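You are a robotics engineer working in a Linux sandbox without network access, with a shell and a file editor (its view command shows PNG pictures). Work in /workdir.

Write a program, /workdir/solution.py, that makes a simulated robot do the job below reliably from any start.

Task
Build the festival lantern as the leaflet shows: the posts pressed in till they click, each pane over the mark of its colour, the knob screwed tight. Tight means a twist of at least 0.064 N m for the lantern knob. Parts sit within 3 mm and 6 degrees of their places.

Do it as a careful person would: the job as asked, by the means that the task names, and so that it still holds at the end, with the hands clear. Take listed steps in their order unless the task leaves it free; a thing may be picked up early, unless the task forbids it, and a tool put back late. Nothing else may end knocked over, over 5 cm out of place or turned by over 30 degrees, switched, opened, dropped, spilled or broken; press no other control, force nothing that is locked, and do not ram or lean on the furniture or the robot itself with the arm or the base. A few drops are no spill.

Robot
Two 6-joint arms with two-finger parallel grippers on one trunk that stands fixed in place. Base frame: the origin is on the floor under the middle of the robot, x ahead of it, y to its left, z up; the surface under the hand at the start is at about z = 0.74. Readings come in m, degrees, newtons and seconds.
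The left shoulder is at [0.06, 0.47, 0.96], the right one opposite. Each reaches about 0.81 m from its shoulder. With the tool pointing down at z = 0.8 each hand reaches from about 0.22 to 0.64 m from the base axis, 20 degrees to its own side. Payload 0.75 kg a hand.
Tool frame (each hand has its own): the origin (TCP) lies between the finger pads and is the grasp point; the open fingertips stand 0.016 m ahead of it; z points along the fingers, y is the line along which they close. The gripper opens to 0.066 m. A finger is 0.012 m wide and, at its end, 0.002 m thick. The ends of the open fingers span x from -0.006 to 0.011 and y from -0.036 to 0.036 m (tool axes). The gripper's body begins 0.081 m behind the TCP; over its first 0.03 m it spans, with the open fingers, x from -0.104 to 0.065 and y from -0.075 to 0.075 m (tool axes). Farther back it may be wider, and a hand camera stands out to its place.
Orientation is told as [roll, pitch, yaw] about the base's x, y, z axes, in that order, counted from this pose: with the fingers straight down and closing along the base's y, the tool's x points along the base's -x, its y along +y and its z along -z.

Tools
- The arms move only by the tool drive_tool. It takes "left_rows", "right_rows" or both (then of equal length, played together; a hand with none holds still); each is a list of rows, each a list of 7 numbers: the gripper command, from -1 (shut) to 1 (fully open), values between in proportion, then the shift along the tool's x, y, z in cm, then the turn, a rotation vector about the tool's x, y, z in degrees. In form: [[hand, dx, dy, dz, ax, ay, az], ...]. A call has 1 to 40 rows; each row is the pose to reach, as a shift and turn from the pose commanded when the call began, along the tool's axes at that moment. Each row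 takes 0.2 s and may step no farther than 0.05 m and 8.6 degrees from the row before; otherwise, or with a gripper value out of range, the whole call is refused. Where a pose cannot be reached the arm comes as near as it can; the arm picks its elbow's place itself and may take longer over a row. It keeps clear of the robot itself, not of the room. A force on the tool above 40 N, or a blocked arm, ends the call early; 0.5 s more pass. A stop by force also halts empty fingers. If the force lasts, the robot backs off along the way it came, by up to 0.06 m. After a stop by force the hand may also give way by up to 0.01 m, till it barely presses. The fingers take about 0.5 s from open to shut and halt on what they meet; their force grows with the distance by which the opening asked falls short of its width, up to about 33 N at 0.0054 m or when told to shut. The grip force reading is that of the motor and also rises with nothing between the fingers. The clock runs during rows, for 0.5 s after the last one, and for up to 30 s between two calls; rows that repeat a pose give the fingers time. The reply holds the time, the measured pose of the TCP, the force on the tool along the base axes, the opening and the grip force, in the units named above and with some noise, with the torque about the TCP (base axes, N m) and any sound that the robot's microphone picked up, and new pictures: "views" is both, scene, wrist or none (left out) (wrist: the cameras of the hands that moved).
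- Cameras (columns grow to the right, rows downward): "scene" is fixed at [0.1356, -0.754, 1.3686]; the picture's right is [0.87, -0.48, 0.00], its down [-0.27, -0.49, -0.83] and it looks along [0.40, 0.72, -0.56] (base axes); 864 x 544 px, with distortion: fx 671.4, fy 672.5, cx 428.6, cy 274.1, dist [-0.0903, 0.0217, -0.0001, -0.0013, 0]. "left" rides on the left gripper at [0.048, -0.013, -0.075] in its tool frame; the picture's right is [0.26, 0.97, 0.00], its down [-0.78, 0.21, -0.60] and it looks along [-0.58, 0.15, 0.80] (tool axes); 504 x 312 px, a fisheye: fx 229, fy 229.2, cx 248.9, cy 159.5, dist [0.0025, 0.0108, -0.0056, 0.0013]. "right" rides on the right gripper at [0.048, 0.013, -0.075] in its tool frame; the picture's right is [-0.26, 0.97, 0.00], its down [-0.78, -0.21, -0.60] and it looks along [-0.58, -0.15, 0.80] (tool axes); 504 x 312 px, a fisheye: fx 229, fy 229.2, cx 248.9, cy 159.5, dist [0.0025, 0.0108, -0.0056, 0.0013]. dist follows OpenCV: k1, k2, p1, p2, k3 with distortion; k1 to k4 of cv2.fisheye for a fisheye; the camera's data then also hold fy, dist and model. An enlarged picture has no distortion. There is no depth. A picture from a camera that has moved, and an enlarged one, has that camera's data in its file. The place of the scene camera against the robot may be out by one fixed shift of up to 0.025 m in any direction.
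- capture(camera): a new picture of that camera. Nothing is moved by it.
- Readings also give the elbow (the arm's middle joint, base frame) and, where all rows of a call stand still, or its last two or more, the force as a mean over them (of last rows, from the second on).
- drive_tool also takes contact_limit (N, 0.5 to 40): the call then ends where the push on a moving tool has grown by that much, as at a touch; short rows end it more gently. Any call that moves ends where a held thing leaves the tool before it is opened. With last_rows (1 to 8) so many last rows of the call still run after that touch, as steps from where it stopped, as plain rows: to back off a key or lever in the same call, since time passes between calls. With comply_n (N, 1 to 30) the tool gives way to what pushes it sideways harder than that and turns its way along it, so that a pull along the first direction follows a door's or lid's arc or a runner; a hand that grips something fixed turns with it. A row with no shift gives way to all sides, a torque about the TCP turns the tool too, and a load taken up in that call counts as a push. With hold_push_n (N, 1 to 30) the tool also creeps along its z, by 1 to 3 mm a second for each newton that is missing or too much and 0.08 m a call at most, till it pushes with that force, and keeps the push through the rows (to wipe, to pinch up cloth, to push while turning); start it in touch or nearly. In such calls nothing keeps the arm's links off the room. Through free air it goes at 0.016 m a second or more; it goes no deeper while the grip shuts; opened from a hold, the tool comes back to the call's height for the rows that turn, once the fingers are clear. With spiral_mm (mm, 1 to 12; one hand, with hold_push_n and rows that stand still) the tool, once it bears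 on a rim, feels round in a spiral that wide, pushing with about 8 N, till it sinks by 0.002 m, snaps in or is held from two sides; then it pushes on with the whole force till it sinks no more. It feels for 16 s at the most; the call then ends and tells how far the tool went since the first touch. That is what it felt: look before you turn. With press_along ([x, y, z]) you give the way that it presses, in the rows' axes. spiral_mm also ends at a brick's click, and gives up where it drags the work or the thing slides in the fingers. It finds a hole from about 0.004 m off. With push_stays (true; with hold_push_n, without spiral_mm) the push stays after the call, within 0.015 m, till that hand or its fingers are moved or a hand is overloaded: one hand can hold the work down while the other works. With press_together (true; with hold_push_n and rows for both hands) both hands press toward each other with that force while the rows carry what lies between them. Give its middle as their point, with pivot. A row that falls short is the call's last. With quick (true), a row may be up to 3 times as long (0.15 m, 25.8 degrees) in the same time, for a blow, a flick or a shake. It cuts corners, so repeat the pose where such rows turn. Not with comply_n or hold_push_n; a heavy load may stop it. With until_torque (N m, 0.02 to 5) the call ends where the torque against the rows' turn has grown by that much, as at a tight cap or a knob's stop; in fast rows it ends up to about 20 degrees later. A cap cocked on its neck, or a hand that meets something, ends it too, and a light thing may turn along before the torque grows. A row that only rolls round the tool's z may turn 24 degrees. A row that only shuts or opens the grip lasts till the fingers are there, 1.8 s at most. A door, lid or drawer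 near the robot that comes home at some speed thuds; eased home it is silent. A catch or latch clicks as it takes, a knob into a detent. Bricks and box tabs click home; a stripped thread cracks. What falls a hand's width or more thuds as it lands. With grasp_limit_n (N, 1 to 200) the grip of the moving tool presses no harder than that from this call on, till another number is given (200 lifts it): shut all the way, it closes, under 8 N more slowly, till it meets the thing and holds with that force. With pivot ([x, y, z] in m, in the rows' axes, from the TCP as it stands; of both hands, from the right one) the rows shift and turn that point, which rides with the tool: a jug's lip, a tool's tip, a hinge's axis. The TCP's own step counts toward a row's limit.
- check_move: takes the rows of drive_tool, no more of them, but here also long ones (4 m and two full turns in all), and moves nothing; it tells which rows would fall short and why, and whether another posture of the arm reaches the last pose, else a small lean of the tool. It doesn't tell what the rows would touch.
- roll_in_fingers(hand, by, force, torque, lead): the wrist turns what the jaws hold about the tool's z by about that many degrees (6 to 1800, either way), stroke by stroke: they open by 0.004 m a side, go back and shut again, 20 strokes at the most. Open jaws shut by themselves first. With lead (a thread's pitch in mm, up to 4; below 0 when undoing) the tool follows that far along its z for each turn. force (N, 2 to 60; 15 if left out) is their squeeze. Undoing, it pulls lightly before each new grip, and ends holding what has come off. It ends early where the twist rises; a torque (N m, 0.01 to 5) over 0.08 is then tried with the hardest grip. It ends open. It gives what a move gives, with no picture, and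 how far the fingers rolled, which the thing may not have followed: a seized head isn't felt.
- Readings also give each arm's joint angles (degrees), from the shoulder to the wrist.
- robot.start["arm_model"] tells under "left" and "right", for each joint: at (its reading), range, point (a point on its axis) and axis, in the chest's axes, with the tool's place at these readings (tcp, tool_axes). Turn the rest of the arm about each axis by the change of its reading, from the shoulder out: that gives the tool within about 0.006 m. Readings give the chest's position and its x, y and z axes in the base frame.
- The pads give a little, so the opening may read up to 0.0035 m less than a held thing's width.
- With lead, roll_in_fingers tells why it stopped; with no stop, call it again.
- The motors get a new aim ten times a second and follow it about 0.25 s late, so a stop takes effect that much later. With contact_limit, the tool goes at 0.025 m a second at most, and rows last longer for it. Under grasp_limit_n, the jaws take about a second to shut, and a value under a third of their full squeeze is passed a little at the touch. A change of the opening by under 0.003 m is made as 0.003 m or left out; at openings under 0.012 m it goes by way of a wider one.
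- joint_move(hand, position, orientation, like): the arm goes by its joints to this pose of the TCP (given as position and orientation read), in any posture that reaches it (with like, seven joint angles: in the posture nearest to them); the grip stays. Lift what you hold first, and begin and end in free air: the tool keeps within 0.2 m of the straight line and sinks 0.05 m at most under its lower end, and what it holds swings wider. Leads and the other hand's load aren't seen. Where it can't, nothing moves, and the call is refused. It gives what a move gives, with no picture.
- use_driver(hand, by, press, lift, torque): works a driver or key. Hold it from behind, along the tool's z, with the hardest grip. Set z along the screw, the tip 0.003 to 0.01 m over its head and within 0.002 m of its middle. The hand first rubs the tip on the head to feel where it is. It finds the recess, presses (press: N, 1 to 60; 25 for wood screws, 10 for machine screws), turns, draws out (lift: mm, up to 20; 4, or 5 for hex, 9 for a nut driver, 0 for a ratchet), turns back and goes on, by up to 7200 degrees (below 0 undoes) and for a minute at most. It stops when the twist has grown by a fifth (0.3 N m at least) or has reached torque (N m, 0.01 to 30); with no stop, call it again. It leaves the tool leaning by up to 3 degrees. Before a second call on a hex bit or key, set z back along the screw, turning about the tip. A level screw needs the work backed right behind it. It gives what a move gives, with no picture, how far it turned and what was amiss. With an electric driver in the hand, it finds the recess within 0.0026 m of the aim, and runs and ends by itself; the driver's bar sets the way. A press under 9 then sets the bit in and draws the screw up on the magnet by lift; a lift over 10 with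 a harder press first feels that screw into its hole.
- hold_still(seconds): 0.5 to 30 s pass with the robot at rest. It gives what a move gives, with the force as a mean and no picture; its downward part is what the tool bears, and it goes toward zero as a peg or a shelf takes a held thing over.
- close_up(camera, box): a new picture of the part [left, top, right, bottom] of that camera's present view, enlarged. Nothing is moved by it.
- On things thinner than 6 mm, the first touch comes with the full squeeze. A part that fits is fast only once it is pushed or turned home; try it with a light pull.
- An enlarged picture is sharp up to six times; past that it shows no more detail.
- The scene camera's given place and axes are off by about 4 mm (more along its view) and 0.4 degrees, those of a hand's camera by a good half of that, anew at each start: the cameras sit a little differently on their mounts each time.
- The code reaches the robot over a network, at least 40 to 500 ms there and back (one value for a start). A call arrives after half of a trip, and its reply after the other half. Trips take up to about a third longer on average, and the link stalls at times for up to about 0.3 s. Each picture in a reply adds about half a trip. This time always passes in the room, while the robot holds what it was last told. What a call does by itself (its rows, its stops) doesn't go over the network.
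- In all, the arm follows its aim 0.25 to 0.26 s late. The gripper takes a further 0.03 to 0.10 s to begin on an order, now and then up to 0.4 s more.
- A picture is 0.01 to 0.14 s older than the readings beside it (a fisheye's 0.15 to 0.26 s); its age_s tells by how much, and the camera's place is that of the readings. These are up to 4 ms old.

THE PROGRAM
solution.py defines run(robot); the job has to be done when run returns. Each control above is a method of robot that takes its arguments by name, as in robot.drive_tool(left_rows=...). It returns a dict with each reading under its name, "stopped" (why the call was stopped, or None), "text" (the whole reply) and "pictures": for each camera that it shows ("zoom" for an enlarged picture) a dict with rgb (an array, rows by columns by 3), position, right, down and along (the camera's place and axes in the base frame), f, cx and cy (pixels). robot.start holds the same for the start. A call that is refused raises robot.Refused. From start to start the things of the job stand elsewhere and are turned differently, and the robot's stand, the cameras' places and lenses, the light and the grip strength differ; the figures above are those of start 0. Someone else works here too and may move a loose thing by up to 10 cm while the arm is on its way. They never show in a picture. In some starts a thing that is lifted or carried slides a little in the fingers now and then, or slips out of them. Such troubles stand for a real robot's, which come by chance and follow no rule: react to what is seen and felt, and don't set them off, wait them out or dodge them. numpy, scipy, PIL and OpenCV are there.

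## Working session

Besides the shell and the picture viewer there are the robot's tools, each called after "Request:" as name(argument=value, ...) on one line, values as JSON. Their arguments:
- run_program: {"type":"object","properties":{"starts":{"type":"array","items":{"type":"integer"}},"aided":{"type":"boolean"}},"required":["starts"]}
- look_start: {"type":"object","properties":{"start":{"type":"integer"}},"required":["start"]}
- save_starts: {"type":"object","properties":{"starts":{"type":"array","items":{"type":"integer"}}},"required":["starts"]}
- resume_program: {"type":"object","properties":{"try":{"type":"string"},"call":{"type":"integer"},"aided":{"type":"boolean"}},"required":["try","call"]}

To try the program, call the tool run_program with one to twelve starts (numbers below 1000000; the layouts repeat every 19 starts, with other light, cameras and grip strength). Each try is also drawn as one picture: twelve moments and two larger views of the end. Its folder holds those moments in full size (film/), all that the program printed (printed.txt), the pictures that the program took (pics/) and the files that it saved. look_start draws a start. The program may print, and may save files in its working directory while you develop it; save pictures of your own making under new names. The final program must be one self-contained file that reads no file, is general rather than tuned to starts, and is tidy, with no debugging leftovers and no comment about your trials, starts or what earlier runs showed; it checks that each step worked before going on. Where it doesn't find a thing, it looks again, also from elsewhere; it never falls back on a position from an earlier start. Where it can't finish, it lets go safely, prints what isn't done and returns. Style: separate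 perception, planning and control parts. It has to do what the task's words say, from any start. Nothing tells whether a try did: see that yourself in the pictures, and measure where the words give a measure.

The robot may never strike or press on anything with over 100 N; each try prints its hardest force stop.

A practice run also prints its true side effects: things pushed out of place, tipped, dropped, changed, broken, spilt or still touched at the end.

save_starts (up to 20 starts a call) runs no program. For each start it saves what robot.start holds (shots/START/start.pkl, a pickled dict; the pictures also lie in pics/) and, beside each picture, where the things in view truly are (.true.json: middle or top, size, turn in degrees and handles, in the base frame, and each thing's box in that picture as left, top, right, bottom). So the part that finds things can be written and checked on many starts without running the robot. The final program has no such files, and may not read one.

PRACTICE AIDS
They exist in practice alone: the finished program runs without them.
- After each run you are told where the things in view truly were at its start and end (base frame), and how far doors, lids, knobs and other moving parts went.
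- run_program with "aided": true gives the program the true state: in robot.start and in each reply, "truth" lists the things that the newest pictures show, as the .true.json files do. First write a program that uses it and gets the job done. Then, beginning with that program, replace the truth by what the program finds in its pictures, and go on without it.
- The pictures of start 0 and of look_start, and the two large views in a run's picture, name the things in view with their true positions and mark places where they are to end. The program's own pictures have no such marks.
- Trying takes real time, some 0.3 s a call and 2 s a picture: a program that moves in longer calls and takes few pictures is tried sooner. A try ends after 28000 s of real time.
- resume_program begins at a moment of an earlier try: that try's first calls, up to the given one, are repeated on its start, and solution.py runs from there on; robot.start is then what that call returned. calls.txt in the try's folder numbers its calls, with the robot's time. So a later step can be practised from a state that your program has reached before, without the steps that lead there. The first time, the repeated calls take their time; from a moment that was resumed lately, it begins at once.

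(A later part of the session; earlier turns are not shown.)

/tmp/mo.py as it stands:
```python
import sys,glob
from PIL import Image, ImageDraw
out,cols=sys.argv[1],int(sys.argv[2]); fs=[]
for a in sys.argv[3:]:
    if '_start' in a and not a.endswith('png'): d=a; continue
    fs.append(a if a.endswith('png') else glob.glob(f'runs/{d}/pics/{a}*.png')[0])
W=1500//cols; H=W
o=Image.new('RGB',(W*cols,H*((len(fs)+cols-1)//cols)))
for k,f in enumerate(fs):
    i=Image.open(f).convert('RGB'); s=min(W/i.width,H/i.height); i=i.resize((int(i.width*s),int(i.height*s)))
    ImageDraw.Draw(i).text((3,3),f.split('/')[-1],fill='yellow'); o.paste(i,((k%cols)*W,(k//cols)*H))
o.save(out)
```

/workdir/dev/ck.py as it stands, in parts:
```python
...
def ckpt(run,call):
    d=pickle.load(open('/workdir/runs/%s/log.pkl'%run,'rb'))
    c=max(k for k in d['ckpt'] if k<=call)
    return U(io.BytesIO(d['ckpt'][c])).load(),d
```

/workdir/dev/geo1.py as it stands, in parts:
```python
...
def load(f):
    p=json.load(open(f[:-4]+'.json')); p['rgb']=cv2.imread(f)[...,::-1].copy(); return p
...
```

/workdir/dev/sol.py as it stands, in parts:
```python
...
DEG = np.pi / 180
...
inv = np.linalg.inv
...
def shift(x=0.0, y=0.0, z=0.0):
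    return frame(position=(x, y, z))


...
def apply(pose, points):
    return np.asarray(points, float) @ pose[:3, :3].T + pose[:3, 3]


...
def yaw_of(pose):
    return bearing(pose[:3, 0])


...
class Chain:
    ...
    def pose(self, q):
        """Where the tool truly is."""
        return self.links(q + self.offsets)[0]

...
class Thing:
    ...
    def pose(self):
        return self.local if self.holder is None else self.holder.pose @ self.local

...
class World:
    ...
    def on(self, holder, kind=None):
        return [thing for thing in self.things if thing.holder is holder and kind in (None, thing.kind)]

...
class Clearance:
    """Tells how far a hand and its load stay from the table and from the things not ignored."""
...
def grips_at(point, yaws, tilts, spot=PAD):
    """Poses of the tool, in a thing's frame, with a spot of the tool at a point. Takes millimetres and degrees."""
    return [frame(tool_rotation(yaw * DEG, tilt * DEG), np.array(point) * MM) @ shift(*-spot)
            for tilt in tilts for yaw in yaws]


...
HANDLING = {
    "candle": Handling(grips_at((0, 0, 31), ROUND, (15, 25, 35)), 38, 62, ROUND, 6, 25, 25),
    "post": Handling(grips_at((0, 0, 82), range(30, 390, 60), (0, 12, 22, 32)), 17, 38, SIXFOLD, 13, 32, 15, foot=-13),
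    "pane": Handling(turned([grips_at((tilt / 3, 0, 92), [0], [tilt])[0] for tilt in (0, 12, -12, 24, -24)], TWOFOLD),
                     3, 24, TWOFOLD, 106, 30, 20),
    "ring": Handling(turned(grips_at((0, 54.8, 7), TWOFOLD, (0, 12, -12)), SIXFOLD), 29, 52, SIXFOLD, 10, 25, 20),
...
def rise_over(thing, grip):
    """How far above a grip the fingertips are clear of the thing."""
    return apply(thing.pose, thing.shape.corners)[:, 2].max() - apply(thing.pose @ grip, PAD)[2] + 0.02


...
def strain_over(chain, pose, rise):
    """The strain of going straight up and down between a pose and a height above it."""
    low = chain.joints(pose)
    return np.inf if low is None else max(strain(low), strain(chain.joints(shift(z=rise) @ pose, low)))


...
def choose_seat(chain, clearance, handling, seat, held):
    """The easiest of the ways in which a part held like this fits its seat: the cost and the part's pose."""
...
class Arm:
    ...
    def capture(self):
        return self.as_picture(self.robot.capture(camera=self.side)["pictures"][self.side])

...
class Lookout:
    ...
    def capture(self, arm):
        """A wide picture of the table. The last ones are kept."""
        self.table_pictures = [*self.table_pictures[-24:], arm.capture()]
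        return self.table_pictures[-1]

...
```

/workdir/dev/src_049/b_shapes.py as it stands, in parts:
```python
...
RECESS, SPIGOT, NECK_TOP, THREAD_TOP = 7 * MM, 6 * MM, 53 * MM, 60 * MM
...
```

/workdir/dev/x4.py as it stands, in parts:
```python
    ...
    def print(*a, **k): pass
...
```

View /tmp/c249.png

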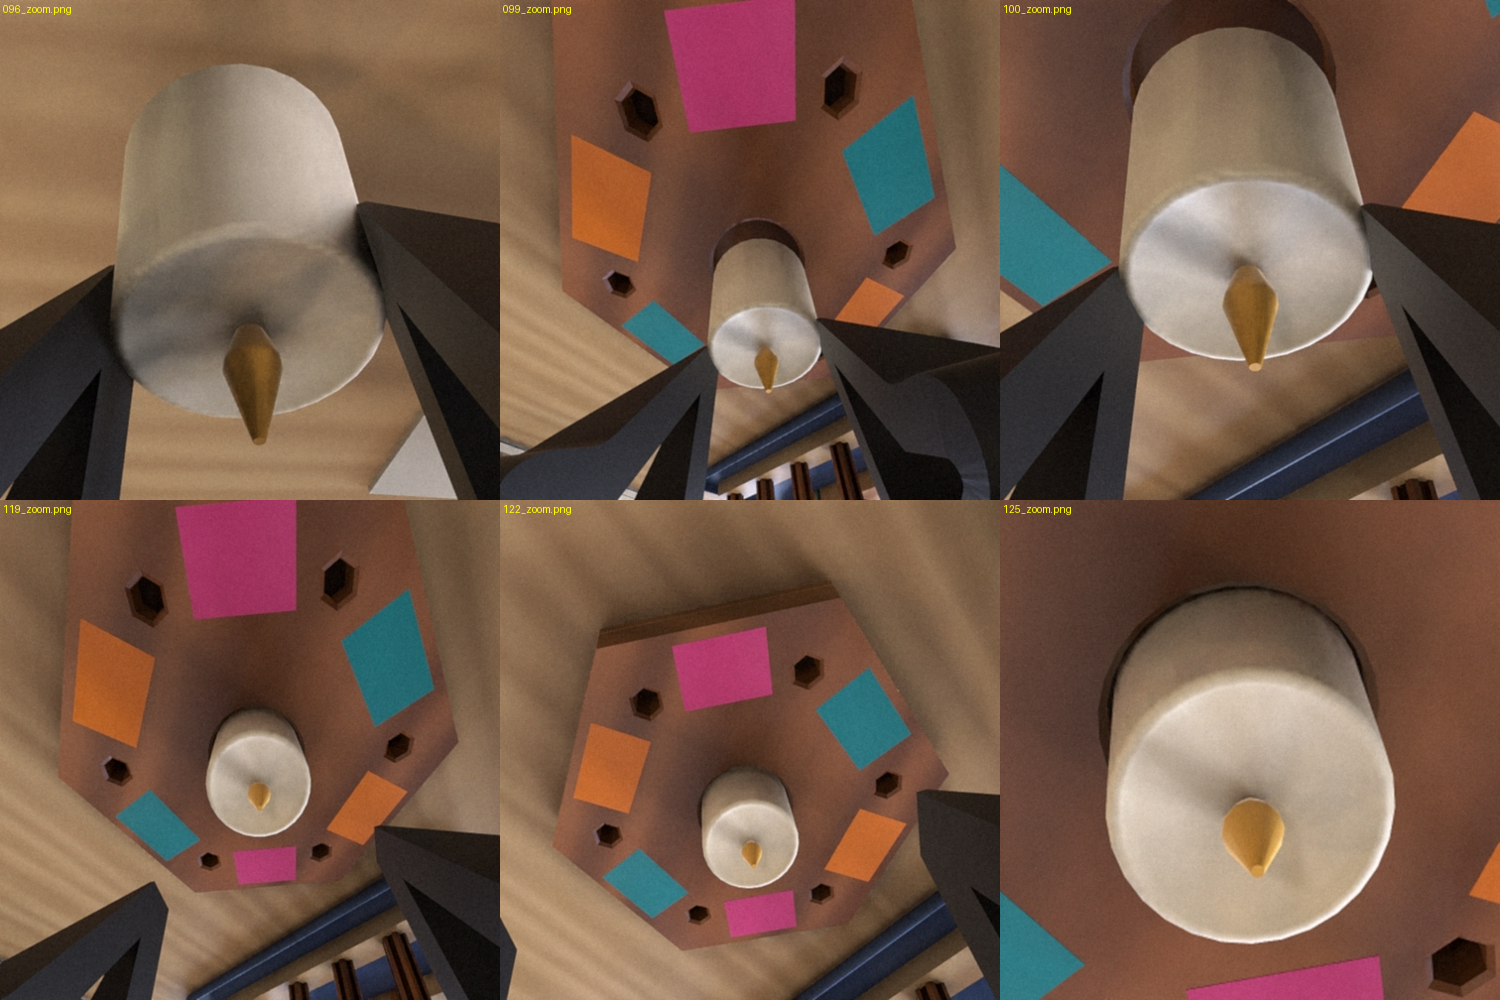

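```bash
cd /workdir; python3 /tmp/mo.py /tmp/c250.png 3 051_start250 000_scene 057 062 123 128 131; cat > solution.py <<'E'
def run(robot):
    truth = robot.capture(camera='right')['truth']
    things = truth if isinstance(truth, list) else sum(truth.values(), [])
    for t in things:
        if 'candle' in t['name'] or 'base' in t['name']: print(t['name'], t.get('centre'), t.get('tilt'), t.get('foot_top_z'))
    s = robot.start
    print(s['right_position'], s['right_orientation'], s['right_force'], s['right_gripper_width'])
    raise RuntimeError('probe only')
E
```

```text
(no output)
```

View /tmp/c250.png

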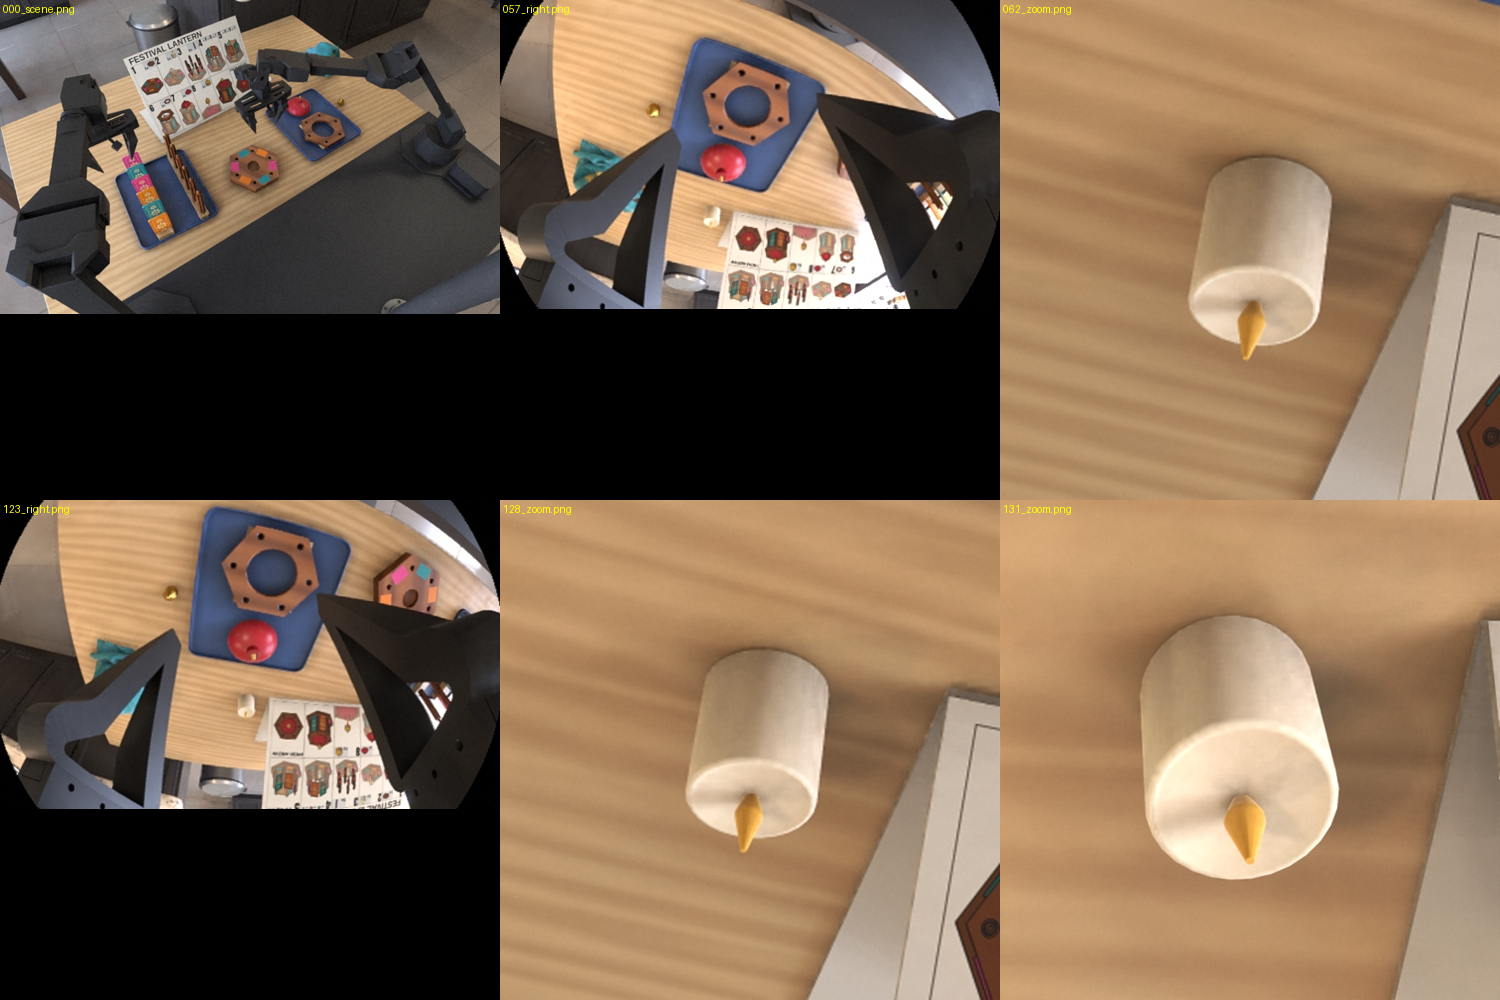

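Request:
resume_program(try="051_start249", call=86, aided=true)

```text
start 249: the program crashed; ended at 164 s after 1 calls; force stops 0; side effects: lantern candle is still touched; picture: runs/052_start249/film.png
truly, at the start (base frame, m): lantern base middle [0.372, -0.033, 0.751], turned -175.0 degrees; electric candle middle [0.586, -0.356, 0.769], turned -114.0 degrees; pink lantern pane middle [0.401, 0.279, 0.796], turned -85.0 degrees; orange lantern pane middle [0.263, 0.266, 0.796], turned -85.0 degrees; teal lantern pane middle [0.446, 0.284, 0.796], turned -85.0 degrees; pink lantern pane middle [0.492, 0.288, 0.796], turned -85.0 degrees; orange lantern pane middle [0.355, 0.275, 0.796], turned -85.0 degrees; teal lantern pane middle [0.309, 0.271, 0.796], turned -85.0 degrees; lantern crown ring middle [0.312, -0.34, 0.757], turned -90.0 degrees; lantern dome middle [0.448, -0.34, 0.776], turned -90.0 degrees; lantern post middle [0.274, 0.147, 0.81], turned -85.0 degrees; lantern post middle [0.32, 0.151, 0.81], turned -85.0 degrees; lantern post middle [0.366, 0.156, 0.81], turned -85.0 degrees; lantern post middle [0.412, 0.16, 0.81], turned -85.0 degrees; lantern post middle [0.458, 0.164, 0.81], turned -85.0 degrees; lantern post middle [0.503, 0.168, 0.81], turned -85.0 degrees
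truly, at the end (base frame, m): lantern base middle [0.316, -0.017, 0.751], turned -154.0 degrees; electric candle middle [0.319, -0.014, 0.791], turned -69.0 degrees; pink lantern pane middle [0.401, 0.279, 0.796], turned -85.0 degrees; orange lantern pane middle [0.263, 0.266, 0.796], turned -85.0 degrees; teal lantern pane middle [0.446, 0.284, 0.796], turned -85.0 degrees; pink lantern pane middle [0.492, 0.288, 0.796], turned -85.0 degrees; orange lantern pane middle [0.355, 0.275, 0.796], turned -85.0 degrees; teal lantern pane middle [0.309, 0.271, 0.796], turned -85.0 degrees; lantern crown ring middle [0.312, -0.34, 0.757], turned -90.0 degrees; lantern dome middle [0.448, -0.34, 0.776], turned -90.0 degrees; lantern post middle [0.274, 0.147, 0.81], turned -85.0 degrees; lantern post middle [0.32, 0.151, 0.81], turned -85.0 degrees; lantern post middle [0.366, 0.156, 0.81], turned -85.0 degrees; lantern post middle [0.412, 0.16, 0.81], turned -85.0 degrees; lantern post middle [0.458, 0.164, 0.81], turned -85.0 degrees; lantern post middle [0.503, 0.168, 0.81], turned -85.0 degrees
lantern base [0.316, -0.017, 0.751] 0 [0.74, 0.762]
electric candle [0.319, -0.014, 0.791] 0 [0.762, 0.82]
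[0.319, -0.0175, 0.8165] [-0.8, -15.3, 67.0] [-1.0, -2.1, 2.2] 0.0362
Traceback (most recent call last):
  File "solution.py", line 8, in run
    raise RuntimeError('probe only')
RuntimeError: probe only
```

Request:
resume_program(try="051_start249", call=92, aided=true)

```text
start 249: the program crashed; ended at 172 s after 1 calls; force stops 0; side effects: lantern candle is still touched; picture: runs/053_start249/film.png
truly, at the start (base frame, m): lantern base middle [0.372, -0.033, 0.751], turned -175.0 degrees; electric candle middle [0.586, -0.356, 0.769], turned -114.0 degrees; pink lantern pane middle [0.401, 0.279, 0.796], turned -85.0 degrees; orange lantern pane middle [0.263, 0.266, 0.796], turned -85.0 degrees; teal lantern pane middle [0.446, 0.284, 0.796], turned -85.0 degrees; pink lantern pane middle [0.492, 0.288, 0.796], turned -85.0 degrees; orange lantern pane middle [0.355, 0.275, 0.796], turned -85.0 degrees; teal lantern pane middle [0.309, 0.271, 0.796], turned -85.0 degrees; lantern crown ring middle [0.312, -0.34, 0.757], turned -90.0 degrees; lantern dome middle [0.448, -0.34, 0.776], turned -90.0 degrees; lantern post middle [0.274, 0.147, 0.81], turned -85.0 degrees; lantern post middle [0.32, 0.151, 0.81], turned -85.0 degrees; lantern post middle [0.366, 0.156, 0.81], turned -85.0 degrees; lantern post middle [0.412, 0.16, 0.81], turned -85.0 degrees; lantern post middle [0.458, 0.164, 0.81], turned -85.0 degrees; lantern post middle [0.503, 0.168, 0.81], turned -85.0 degrees
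truly, at the end (base frame, m): lantern base middle [0.316, -0.017, 0.751], turned -154.0 degrees; electric candle middle [0.314, -0.02, 0.785], turned -68.0 degrees; pink lantern pane middle [0.401, 0.279, 0.796], turned -85.0 degrees; orange lantern pane middle [0.263, 0.266, 0.796], turned -85.0 degrees; teal lantern pane middle [0.446, 0.284, 0.796], turned -85.0 degrees; pink lantern pane middle [0.492, 0.288, 0.796], turned -85.0 degrees; orange lantern pane middle [0.355, 0.275, 0.796], turned -85.0 degrees; teal lantern pane middle [0.309, 0.271, 0.796], turned -85.0 degrees; lantern crown ring middle [0.312, -0.34, 0.757], turned -90.0 degrees; lantern dome middle [0.448, -0.34, 0.776], turned -90.0 degrees; lantern post middle [0.274, 0.147, 0.81], turned -85.0 degrees; lantern post middle [0.32, 0.151, 0.81], turned -85.0 degrees; lantern post middle [0.366, 0.156, 0.81], turned -85.0 degrees; lantern post middle [0.412, 0.16, 0.81], turned -85.0 degrees; lantern post middle [0.458, 0.164, 0.81], turned -85.0 degrees; lantern post middle [0.503, 0.168, 0.81], turned -85.0 degrees
lantern base [0.316, -0.017, 0.751] 0 [0.74, 0.762]
electric candle [0.314, -0.02, 0.785] 9 [0.753, 0.818]
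[0.3139, -0.0253, 0.8101] [-0.7, -14.2, 67.2] [-0.1, -0.5, 2.3] 0.0362
Traceback (most recent call last):
  File "solution.py", line 8, in run
    raise RuntimeError('probe only')
RuntimeError: probe only
```

```bash
cd /workdir; cp dev/final_049.py solution.py; cat dev/ck.py; ls -d runs/*_start{231,212,193,174,155,136,117} 2>/dev/null; grep -n "LEAFLET\|leaflet" dev/src/*.py | cut -c1-190; sed -n 330,460p dev/src/e_world.py
```

```text
from lib import *
import io, sol
class U(pickle.Unpickler):
    def persistent_load(self,s):
        w=s.split(); return None if s in('robot','none') else SHAPES[w[1]] if w[0]=='shape' else getattr(sol,w[1])
def ckpt(run,call):
    d=pickle.load(open('/workdir/runs/%s/log.pkl'%run,'rb'))
    c=max(k for k in d['ckpt'] if k<=call)
    return U(io.BytesIO(d['ckpt'][c])).load(),d
runs/021_start117
runs/027_start136
runs/030_start155
runs/034_start174
runs/038_start193
runs/045_start231
runs/046_start231
dev/src/a_geometry.py:10:  The job      the steps of the leaflet, their checks, and what is done after a setback
dev/src/b_shapes.py:16:LEAFLET_LEAN = np.tan(20 * DEG)
dev/src/b_shapes.py:193:def make_leaflet():
dev/src/b_shapes.py:194:    """The leaflet on its stand. The frame lies under the middle of its lower edge, with x toward its back."""
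dev/src/b_shapes.py:195:    side = ((5, 0), (190, 0), (5 + 280 * LEAFLET_LEAN, 280))
dev/src/b_shapes.py:202:RACK, TRAY, LEAFLET = make_rack(), make_tray(), make_leaflet()
dev/src/b_shapes.py:220:SHAPES = {"robot": ROBOT_PLATE, "leaflet": LEAFLET, "tray": TRAY, "rack": RACK, "base": BASE, "candle": CANDLE,
dev/src/b_shapes.py:277:# Strips on the leaflet's page, beside it and before it: their heights, points and weights.
dev/src/b_shapes.py:278:LEAFLET_STRIPS = [
dev/src/b_shapes.py:300:    "leaflet": Pattern([(paint, height, points + (height * LEAFLET_LEAN * MM, 0, 0), sense * weight)
dev/src/b_shapes.py:301:                        for paint, sense in (("wax", 1), ("table", -1)) for height, points, weight in LEAFLET_STRIPS],
dev/src/g_look.py:248:    def spot_leaflet(self, leaflet):
dev/src/g_look.py:249:        """Places the leaflet, so that the hands can keep off it."""
dev/src/g_look.py:250:        score, pose = spot(self.overview(), PATTERNS["leaflet"], 1)[0]
dev/src/g_look.py:252:            leaflet.put(pose)
dev/src/h_job.py:21:    """The steps of the leaflet."""
dev/src/h_job.py:65:        self.look.spot_leaflet(self.world.add("leaflet", NOWHERE))
        if abs(askew) < 18 * DEG:
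            grip = inv(thing.pose) @ frame(rotation, waist + UP * higher * MM) @ shift(*-PAD)
            yield (askew / (8 * DEG)) ** 2 + higher ** 2 / 5 + shunned(thing, rotation), grip


def choose_righting(chain, world, thing):
    """How a toppled part is best set on its foot: the grip and the tool's pose for letting go, or None twice.

    It is let go where it first stood, since the ground there is flat and free, or else where it lies.
    """
    clearance = Clearance(world, (thing.handling.width, thing.handling.opening), ignore=[thing])
    passage = Clearance(world, (thing.handling.width + 8 * MM, thing.handling.opening))
    middle = apply(thing.pose, UP * MIDDLES[thing.kind])
    grounds = [(0, thing.slot[:3, 3]), (4, (*middle[:2], apply(thing.pose, thing.shape.corners)[:, 2].min()))]

    def effort(tool):
        cost = strain_over(chain, tool, RIGHTING_LIFT)
        return cost + 3 * crowding(clearance(tool)) if cost < np.inf else cost

    def can_come(grip):
        return chain.joints(short_of(thing, grip, RIGHTING_LIFT)) is not None and passage(thing.pose @ grip) > 0

    best = (np.inf, None, None)
    grips = [(cost + effort(thing.pose @ grip), grip) for cost, grip in lying_grips(thing) if can_come(grip)]
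    for grip_cost, grip in sorted(grips, key=lambda option: option[0]):
        for (ground_cost, ground), tilt, yaw in itertools.product(grounds, (45, -45, 35, -35, 20, -20), ROUND):
            rotation = tool_rotation(yaw * DEG, tilt * DEG) @ grip[:3, :3].T
            cost = grip_cost + ground_cost + tilt_of(rotation) / (6 * DEG)
            if cost < best[0]:
                end = shift(*ground) @ shift(z=2 * MM) @ resting_pose(thing.kind, rotation) @ grip
                best = min(best, (cost + effort(end), grip, end), key=lambda option: option[0])
    return best[1:]


def choose_touch(chain, clearance, thing, grips):
    """The easiest of these grips on a thing that stays where it is: the cost and the grip."""
    options = [(strain_over(chain, thing.pose @ grip, rise_over(thing, grip)) + slant(grip, 7 * DEG), grip)
               for grip in grips]
    return min(((cost + crowding(clearance(thing.pose @ grip)), grip) for cost, grip in options if cost < np.inf),
               key=lambda option: option[0], default=(np.inf, None))


def choose_screwing(chain, knob):
    """The grip along the knob's axis from which the wrist can roll on farthest: the cost and the grip."""
    postures = [(chain.joints(shift(z=rise_over(knob, grip) + 4 * MM) @ knob.pose @ grip), grip)
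                for grip in knob.handling.grips]
    q, grip = min(postures, key=lambda option: np.inf if option[0] is None else chain.roll_sense * option[0][-1])
    return (np.inf, None) if q is None else (strain(q), grip)


def haul_poses(start, move, angle):
    count = int(max(norm(move) / (6 * MM), abs(angle) / (4 * DEG))) + 2
    return [upright(start[:3, 3] + move * share, yaw_of(start) + angle * share) for share in np.linspace(0, 1, count)]


def choose_haul(chain, clearance, grips, poses):
    """The easiest grip by which the lantern can be drawn through these poses: the cost and the grip."""
    best = (np.inf, None)
    for grip in grips:
        cost, q = strain_over(chain, poses[0] @ grip, 0.04) + slant(grip, 20 * DEG), None
        worst = strain_over(chain, poses[-1] @ grip, 0.04)
        for pose in poses[::3]:
            if cost + worst < best[0]:
                q = chain.joints(pose @ grip, q)
                worst = max(worst, strain(q) + crowding(clearance(pose @ grip)))
        if cost + worst < best[0]:
            best = (cost + worst, grip)
    return best


def choose_work_place(room, base, left, right):
    """A place for the lantern that both arms reach well, and to which the base can slide over bare table."""
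    def away(chain):
        return norm((GRID - chain.shoulder)[..., :2], axis=2)

    excesses = [(2, away(right) - 0.525), (1, away(left) - 0.55), (1, away(left) - 0.59), (2, 0.29 - GRID[..., 0]),
                (1.3, 0.094 - room), (1.7, 0.106 - room), (0.02, norm(GRID - base, axis=2))]
    cost = sum(weight * np.maximum(excess, 0) for weight, excess in excesses)
    start = np.array(np.unravel_index(norm(GRID - base, axis=2).argmin(), cost.shape))
    least = min(room[tuple(start)], 0.084)
    for cell in zip(*np.unravel_index(np.argsort(cost, axis=None), cost.shape)):
        if room[tuple(np.linspace(start, cell, 30).round().astype(int).T)].min() >= least:
            return GRID[cell]


def choose_facing(chain, place):
    """The way that the middle one of three bays is to face. Far out, the hand only reaches oblique bays."""
    way = (chain.shoulder - place)[:2]
    return bearing(way) + (30 * DEG if norm(way) > 0.575 else 0)
```

```bash
cd /workdir; cat dev/src/g_look.py
```

```text
# ======================================================================================
# Looking
# ======================================================================================

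# The places on the table at which each hand looks when it searches.
SEARCH_PLACES = {"right": [(0.33, -0.27), (0.52, -0.2), (0.5, -0.48), (0.38, -0.05), (0.3, -0.55)],
                 "left": [(0.42, 0.22), (0.38, 0.05), (0.45, 0.4)]}
# For each kind of thing: the height of its frame over its ground, and the least score and share that count as seen.
SIGNS = {"base": (22 * MM, 0.25, 0.56), "rack": (0, 0.3, 0.55), "tray": (0, 0.25, 0.4), "candle": (0, 0.3, 0.65),
         "ring": (8 * MM, 0.4, 0.5), "dome": (0, 0.5, 0.5), "knob": (0, 0.45, 0.5), "post": (PEG, 0.5, 0.5),
         "pane": (0, 0.5, 0.76), "held pane": (0, 0.5, 0.71), "lying dome": (0, 0.8, 0.43)}


def loose_spread(kind, shifts, turn=3.0, tilt=1.0):
    """The uncertainty of a thing that stands somewhere; the turn of a round one does not matter."""
    return spread_of(shifts, (tilt, tilt, 0.05 if kind in ROUND_KINDS else turn))


class Lookout:
    """Moves the hand cameras about, and keeps the world up to date by what they see."""

    def __init__(self, arms, world):
        self.arms, self.world = arms, world
        self.sightings, self.placing = [], 0
        self.table_pictures = []

    def clearance(self, arm):
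        held = self.world.on(arm)
        load = (held[0].shape, held[0].local) if held else None
        return Clearance(self.world, max(arm.opening, (arm.grip + 1) / 2 * FULL_OPENING), load, held)

    def withdraw(self, arm, least=0.0):
        """Lifts a hand straight up till it is clear of everything, or as far as it can."""
        clearance, target = self.clearance(arm), None
        for height in np.arange(0.01, 0.17, 0.01):
            if arm.chain.line(arm.q, shift(z=height) @ arm.pose, 0.02) is None:
                break
            target = shift(z=height) @ arm.pose
            if height >= least and clearance(target) > 0.015:
                break
        if target is not None:
            arm.slide(target, 8 * MM, free=False)

    def go(self, arm, q):
        """Takes a hand, with what it holds, to a posture by a free way."""
        if not arm.anchored:
            arm.anchor()
        path = None if q is None else plan_route(arm.chain, self.clearance(arm), arm.q, q)
        if path is None:
            raise Upset(f"the {arm.side} hand finds no free way")
        arm.travel(path)

    def view(self, arm, target, distance, roll=0, tilt=0):
        """Takes a hand to where it sees a point. Tells whether it can."""
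        if not self.world.on(arm):
            arm.set_opening(FULL_OPENING)
        q = free_view(arm.chain, self.clearance(arm), target, distance, roll * DEG, tilt * DEG)
        if q is not None:
            self.go(arm, q)
        return q is not None

    def circle(self, arm, target, distance):
        """Takes a hand round a point, and yields at each place from which it sees it."""
        for roll in (0, 55, -55):
            if any(self.view(arm, target, distance, roll * share, tilt) for share, tilt in ((1, 10), (0.6, 25))):
                yield

    def park(self, arm):
        side = 1 if arm.side == "left" else -1
        self.go(arm, arm.chain.joints(frame(tool_rotation(side * 10 * DEG), (0.36, side * 0.52, 1.04))))

    def call(self, side):
        """The arm of one side, with the other one out of its way."""
        for arm in self.arms.values():
            if arm.side != side and abs(arm.pose[1, 3]) < 0.49:
                self.park(arm)
        return self.arms[side]

    def capture(self, arm):
        """A wide picture of the table. The last ones are kept."""
        self.table_pictures = [*self.table_pictures[-24:], arm.capture()]
        return self.table_pictures[-1]

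    def close_up(self, arm, thing, border=8):
        return arm.close_up(apply(thing.pose, self.world.group(thing).corners), border)

    def fit(self, picture, thing, spread, slides=()):
        others = self.world.scenery([thing, *self.world.landmarks(thing)])
        return fit_slid(picture, self.world.group(thing), thing.pose, spread, others, slides)

    def measure(self, arm, thing, spread, picture=None, slides=()):
        """Places a thing exactly by a close-up. Tells whether it was there."""
        fit = self.fit(picture or self.close_up(arm, thing), thing, spread, slides)
        seen = fit.share > SIGNS[thing.guise][2] - 0.01 * len(self.world.on(thing, "pane")) and fit.count > 8
        if seen:
            thing.put(fit.pose, thing.holder)
        return seen

    def recognise(self, arm, wide, thing):
        """Looks for a thing in a wide picture, and makes sure of it by a close-up. Tells whether it was found."""
        height, least_score, least_share = SIGNS[thing.kind]
        before, parts, fits = thing.pose, self.world.on(thing), []
        tilt = 0.3 if thing.kind in ("base", "rack") else 1 if thing.home is None else 2.5
        for score, pose in spot([wide], pattern_with(thing.kind, height, parts), 3):
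            thing.put(self.world.on_tray(pose, height) if thing.kind in LOOSE_KINDS else shift(z=height) @ pose)
            if thing.kind == "base" and len(parts) < 8 and abs(wrap(yaw_of(pose) - yaw_of(before))) > np.pi / 2:
                thing.put(thing.pose @ upright((0, 0, 0), np.pi))
            if score > least_score and wide.shows(apply(thing.pose, thing.shape.corners)).mean() > 0.6:
                fits.append((score, self.fit(wide, thing, loose_spread(thing.kind, (3, 3, 2), tilt=tilt))))
        for _, fit in sorted(fits, key=lambda found: -found[0] - found[1].share)[:2]:
            thing.put(fit.pose)
            if fit.share > 0.7 * least_share and self.measure(arm, thing, loose_spread(thing.kind, 2, 1.5, 1.5 * tilt)):
                return True
        thing.put(before)
        return False

    def fit_resting(self, pictures, thing, shape, place):
        """The best fit among all the ways in which a part may stand or lie at a place."""
        others, leeway = self.world.scenery([thing]), np.array([4, 4, 1.5]) * max(1, shape.size / 0.06)

        def agreed(pose):
            ground = inv(pose) @ place
            spread = spread_of(leeway, (3, 3, 6) if tilt_of(pose) > 8 * DEG else (2, 2, 0.05), ground)
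            fits = [fit_pose(picture, shape, pose, spread, others, 1) for picture in pictures]
            drift = np.mean([untwist(inv(pose) @ fit.pose) for fit in fits], axis=0)
            return Fit(pose @ twist(drift), np.mean([fit.share for fit in fits]), min(fit.count for fit in fits))

        best = sorted((agreed(place @ rest) for rest in resting_poses(thing.kind)), key=lambda fit: -fit.share)[:4]
        return max(best + [agreed(fit.pose) for fit in best], key=lambda fit: fit.share)

    def recognise_toppled(self, arm, wide, thing):
        """Like recognise, for a part that may stand or lie. It takes pictures from several sides to tell which."""
        guise = "lying dome" if thing.kind == "dome" else thing.kind
        shape, (_, least_score, least_share) = SHAPES[guise], SIGNS[guise]
        room = lathe([(0.7, 0), (0.7, 1)], 8) * max(0.05, 0.9 * shape.size)
        places = [self.world.on_tray(pose, 0) for score, pose in spot([wide], PATTERNS[guise], 2)
                  if score > 0.6 * least_score]
        firsts = [(place, arm.close_up(apply(place, room))) for place in places
                  if wide.shows(apply(place, room)).mean() > 0.7]
        for place, first in firsts:
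            fit = self.fit_resting([first], thing, shape, place)
            if fit.share > least_share + 0.05:
                place[:2, 3] = apply(fit.pose, UP * MIDDLES[thing.kind])[:2]
                more = [arm.close_up(apply(place, room)) for _ in self.circle(arm, place[:3, 3], 0.19 + shape.size)]
                fit = self.fit_resting([first, *more], thing, shape, place)
                if fit.share > least_share + 0.05 and fit.count > 15:
                    thing.put(fit.pose)
                    return True
        return False

    def search(self, arm, things, near=(), toppled=False):
        """Looks from one place after the other till all these things are found."""
        missing, recognise = list(things), self.recognise_toppled if toppled else self.recognise
        for roll, distance in ((0, 0.4), (50, 0.33), (-50, 0.33), (0, 0.27)):
            for place in [*near, *SEARCH_PLACES[arm.side]]:
                if not self.view(arm, np.array([*place[:2], TABLE]), distance, roll):
                    continue
                wide = self.capture(arm)
                missing = [thing for thing in missing if not recognise(arm, wide, thing)]
                if not missing:
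                    return
        raise Trouble("cannot find the " + " and the ".join(thing.kind for thing in missing))

    def spot_base(self, picture, base):
        """Finds the base in a picture whose own pose is only roughly known."""
        score, pose = spot([picture], PATTERNS["base"], 1)[0]
        pose = shift(z=BASE_HEIGHT) @ pose
        if abs(wrap(yaw_of(pose) - yaw_of(base.pose))) > np.pi / 2:
            pose = pose @ upright((0, 0, 0), np.pi)
        fit = fit_pose(picture, BASE, pose, spread_of((3, 3, 10), 3), [(ROBOT_PLATE, np.eye(4))])
        found = score > 0.45 and fit.share > 0.6
        if found:
            base.put(fit.pose)
        return found

    def find_base(self, arm, base):
        if self.spot_base(arm.capture(), base):
            return
        for place in [(0.38, -0.05), (0.38, -0.2), (0.42, 0.05), *SEARCH_PLACES[arm.side]]:
            if self.view(arm, np.array([*place, TABLE]), 0.36, 0, 10) and self.spot_base(arm.capture(), base):
                return
        raise Trouble("cannot find the base")

    def count_sightings(self, arm):
        return sum(sighting[0] == arm.side for sighting in self.sightings)

    def calibrate(self, arm, base):
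        """Sights the base from several sides, to learn where the arm and its camera truly are."""
        chains = {side: one.chain for side, one in self.arms.items()}
        arm.set_opening(FULL_OPENING)
        for q in calibration_postures(arm.chain, Clearance(self.world, FULL_OPENING), base.pose, 5):
            self.go(arm, q)
            before = base.pose
            spotted = self.spot_base(self.capture(arm), base)
            if norm((base.position - before[:3, 3])[:2]) > (45 if self.count_sightings(arm) < 2 else 22) * MM:
                before, self.placing = base.pose, self.placing + 1
            picture = self.close_up(arm, base)
            fit = self.fit(picture, base, spread_of(2, 1) if spotted else spread_of(4, 1.5))
            base.put(before)
            if fit.share > SIGNS["base"][2]:
                self.sightings.append((arm.side, picture.q, inv(picture.pose) @ fit.pose, self.placing))
                base.put(calibrate(chains, self.sightings)[self.placing])

    def find_rack(self, arm, rack):
        """Finds the rack, and makes sure that its row of posts is not taken one place on or the wrong way round."""
        self.search(arm, [rack], [apply(rack.pose, RACK_MIDDLE)])
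        for _ in range(4):
            self.view(arm, apply(rack.pose, RACK_MIDDLE), 0.36)
            picture, pose, fits = self.close_up(arm, rack, 40), rack.pose, []
            for places, angle in ((0, 0), (-1, 0), (1, 0), (5, np.pi)):
                rack.put(pose @ upright((places * RACK_PITCH, 0, 0), angle))
                fits.append(self.fit(picture, rack, loose_spread("rack", 2, 1, 0.5)))
            best = max(fits, key=lambda fit: fit.share * fit.count)
            rack.put(best.pose)
            if best is fits[0]:
                return

    def find_in_rack(self, arm, rack, part):
        """Looks from several sides for a part that has stayed in its place in the rack, or has fallen back there."""
        self.find_rack(arm, rack)
        for roll, size in ((0, 1.5), (40, 3), (-40, 3)):
            part.put(rack.pose @ part.slot, rack)
            spread = loose_spread(part.kind, size, 2 * size, size)
            if self.view(arm, part.position + UP * 0.08, 0.22, roll, 10) and self.measure(arm, part, spread):
                return
        part.put(NOWHERE)
        raise Trouble(f"cannot find the {part.kind}")

    def read_colours(self, arm, rack):
        """Tells the panes in the rack by their colours, two of each."""
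        panes = self.world.on(rack, "pane")
        for roll in (None, 0, 40, -40):
            if roll is not None and not self.view(arm, panes[2].position + UP * 0.08, 0.3, roll, 15):
                continue
            picture = arm.close_up(np.vstack([apply(pane.pose, PANE.corners) for pane in panes]))
            for pane in panes:
                pane.colour = pane_colour(picture, pane.pose, self.world.scenery([pane])) or pane.colour
            if sorted(str(pane.colour) for pane in panes) == sorted(MARK_COLOURS):
                return
        raise Upset("cannot tell the colours of the panes")

    def overview(self):
        """The wide pictures of the table, each placed by what is now known of the arm that took it."""
        for picture in self.table_pictures:
            picture.pose = picture.chain.pose(picture.q) @ picture.chain.mount
        return self.table_pictures

    def spot_leaflet(self, leaflet):
        """Places the leaflet, so that the hands can keep off it."""
        score, pose = spot(self.overview(), PATTERNS["leaflet"], 1)[0]
        if score > 0.3:
            leaflet.put(pose)
```

```bash
cd /workdir/dev; cat > m80.py <<'E'
from ck import *
import glob
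np.set_printoptions(suppress=True,precision=1)
for run in ('030_start155','034_start174','045_start231','046_start231'):
    try:
        d=pickle.load(open('/workdir/runs/%s/log.pkl'%run,'rb')); job,_=ckpt(run,sorted(d['ckpt'])[1])
    except Exception as e: print(run,repr(e)); continue
    w=job.world; c=job.candle; ch=job.arms['right'].chain; L=w.on(None,'leaflet')[0]
    print(run,'candle',c.position*1e3,'leaflet',L.position*1e3,round(yaw_of(L.pose)/DEG),'candle in leaflet',apply(inv(L.pose),c.position)*1e3)
    h=HANDLING['candle']; cl=Clearance(w,(h.width,h.opening),ignore=[c]); seat=job.base.pose@shift(z=-RECESS); rows=[]
    for t in (15,25,35,45,55):
      for y in range(0,360,10):
        g=grips_at((0,0,31),[y],[t])[0]; s=strain_over(ch,c.pose@g,rise_over(c,g))
        if s<np.inf: rows.append((t,y,s,cl(c.pose@g)*1e3,choose_seat(ch,cl,h,seat,inv(g))[0]))
    print(' | '.join('t%d y%d s%.0f r%.0f e%.0f'%r for r in rows if r[3]>-3))
E
python3 m80.py; sed -n 193,200p src/b_shapes.py; sed -n 275,305p src/b_shapes.py
```

```text
def make_leaflet():
    """The leaflet on its stand. The frame lies under the middle of its lower edge, with x toward its back."""
    side = ((5, 0), (190, 0), (5 + 280 * LEAFLET_LEAN, 280))
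    return Shape([np.array([(x, y, z) for x, z in side for y in (-208, 208)]) * MM])


BASE, POST, RING = make_base(), make_post(), make_ring()
PANE, HELD_PANE = make_panes()


# Strips on the leaflet's page, beside it and before it: their heights, points and weights.
LEAFLET_STRIPS = [
    *[(height, patch((0, 0), (-205, 205)), 0.2) for height in (10, 25, 100, 180, 260)],
    *[(height, box([0], (-235, -225, -217, 217, 225, 235), [0]) * MM, -0.15) for height in (25, 100, 180)],
    (0, patch((-20, -4), (-205, 205)), -0.4),
]
PATTERNS = {
    "base": Pattern([("pink", 22, marks(0, 3), 0.5), ("pink", 22, marks(1, 2, 4, 5), -0.5),
                     ("teal", 22, marks(2, 5), 0.5), ("teal", 22, marks(0, 1, 3, 4), -0.5),
                     ("pink", 22, band(0, 40), -0.5), ("teal", 22, band(0, 40), -0.5)], np.pi),
    "ring": Pattern([("wood", 23, band(52, 78, 6), 1), ("wood", 23, band(0, 34), -0.6),
                     ("wood", 23, band(84, 96, 6), -0.6)], 60 * DEG, 4 * DEG),
    "tray": Pattern([("blue", 8, border((-139, 139), (-119, 119), -14, -2), 1),
                     ("blue", 8, border((-139, 139), (-119, 119), 2, 14), -1)], np.pi, 3 * DEG),
    "dome": Pattern([("red", 12, band(0, 42), 0.6), ("red", 30, band(0, 30), 0.4), ("red", 12, band(54, 66), -1)]),
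    "lying dome": Pattern([("red", 38, band(0, 18), 0.5), ("red", 38, band(0, 36), 0.5),
                           ("red", 38, band(50, 62), -1)]),
    "candle": Pattern([("wax", 4, band(0, 17), 0.4), ("wax", 22, band(0, 17), 0.3), ("wax", 41, band(9, 17), 0.3),
                       ("wax", 4, band(23, 30), -0.5), ("wax", 41, band(23, 30), -0.5)]),
    "knob": Pattern([("brass", 6, band(0, 10), 0.3), ("brass", 15, band(0, 10), 0.3), ("brass", 8, band(18, 26), -0.5),
                     (("table", "blue"), 8, band(18, 30), 0.4)]),
    "rack": Pattern([("blue", 8, border((-23, 253), (-42, 192), -12, -2), 1),
                     ("blue", 8, border((-23, 253), (-42, 192), 2, 12), -1)], 2 * np.pi, 3 * DEG),
    "leaflet": Pattern([(paint, height, points + (height * LEAFLET_LEAN * MM, 0, 0), sense * weight)
                        for paint, sense in (("wax", 1), ("table", -1)) for height, points, weight in LEAFLET_STRIPS],
                       2 * np.pi, 3 * DEG),
}
# What a part shows where it stands on another thing: its paint, points, their heights and its weight.
PART_PATCHES = {Traceback (most recent call last):
  File "/workdir/dev/m80.py", line 8, in <module>
    w=job.world; c=job.candle; ch=job.arms['right'].chain; L=w.on(None,'leaflet')[0]
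                                                             ~~~~~~~~~~~~~~~~~~~~^^^
IndexError: list index out of range
```

```bash
cd /workdir/dev; sed -i "s/'030_start155',//" m80.py; python3 m80.py
```

```text
034_start174 candle [ 658.3 -263.8  742.7] leaflet [627. -63. 740.] 3 candle in leaflet [  20.8 -202.1    2.7]
t35 y20 s1 r-3 e1 | t35 y30 s1 r1 e1 | t35 y40 s1 r2 e1 | t35 y50 s1 r1 e1 | t35 y60 s1 r0 e1 | t35 y70 s1 r-3 e1 | t45 y40 s4 r2 e2 | t45 y50 s3 r2 e2 | t45 y60 s2 r1 e2 | t45 y70 s2 r-2 e2 | t55 y40 s8 r2 e2 | t55 y50 s5 r2 e3 | t55 y60 s4 r1 e2 | t55 y70 s3 r-2 e3
045_start231 candle [ 657.6 -266.1  742.2] leaflet [627. -66. 740.] 3 candle in leaflet [  20.1 -201.4    2.2]
t35 y20 s1 r-2 e1 | t35 y30 s1 r2 e1 | t35 y40 s1 r3 e1 | t35 y50 s1 r-0 e1 | t35 y60 s1 r-0 e1 | t45 y40 s4 r3 e2 | t45 y50 s3 r1 e2 | t45 y60 s2 r0 e2 | t55 y40 s7 r3 e2 | t55 y50 s5 r1 e3 | t55 y60 s4 r0 e2 | t55 y70 s3 r-3 e3
046_start231 candle [ 658.2 -264.5  742.4] leaflet [627. -63. 740.] 3 candle in leaflet [  20.6 -202.9    2.4]
t35 y20 s1 r-2 e1 | t35 y30 s1 r1 e1 | t35 y40 s1 r2 e1 | t35 y50 s1 r1 e1 | t35 y60 s1 r0 e1 | t35 y70 s1 r-2 e1 | t45 y40 s4 r2 e2 | t45 y50 s3 r2 e2 | t45 y60 s2 r1 e2 | t45 y70 s2 r-2 e2 | t55 y40 s8 r2 e2 | t55 y50 s5 r2 e3 | t55 y60 s4 r1 e2 | t55 y70 s3 r-2 e3
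```

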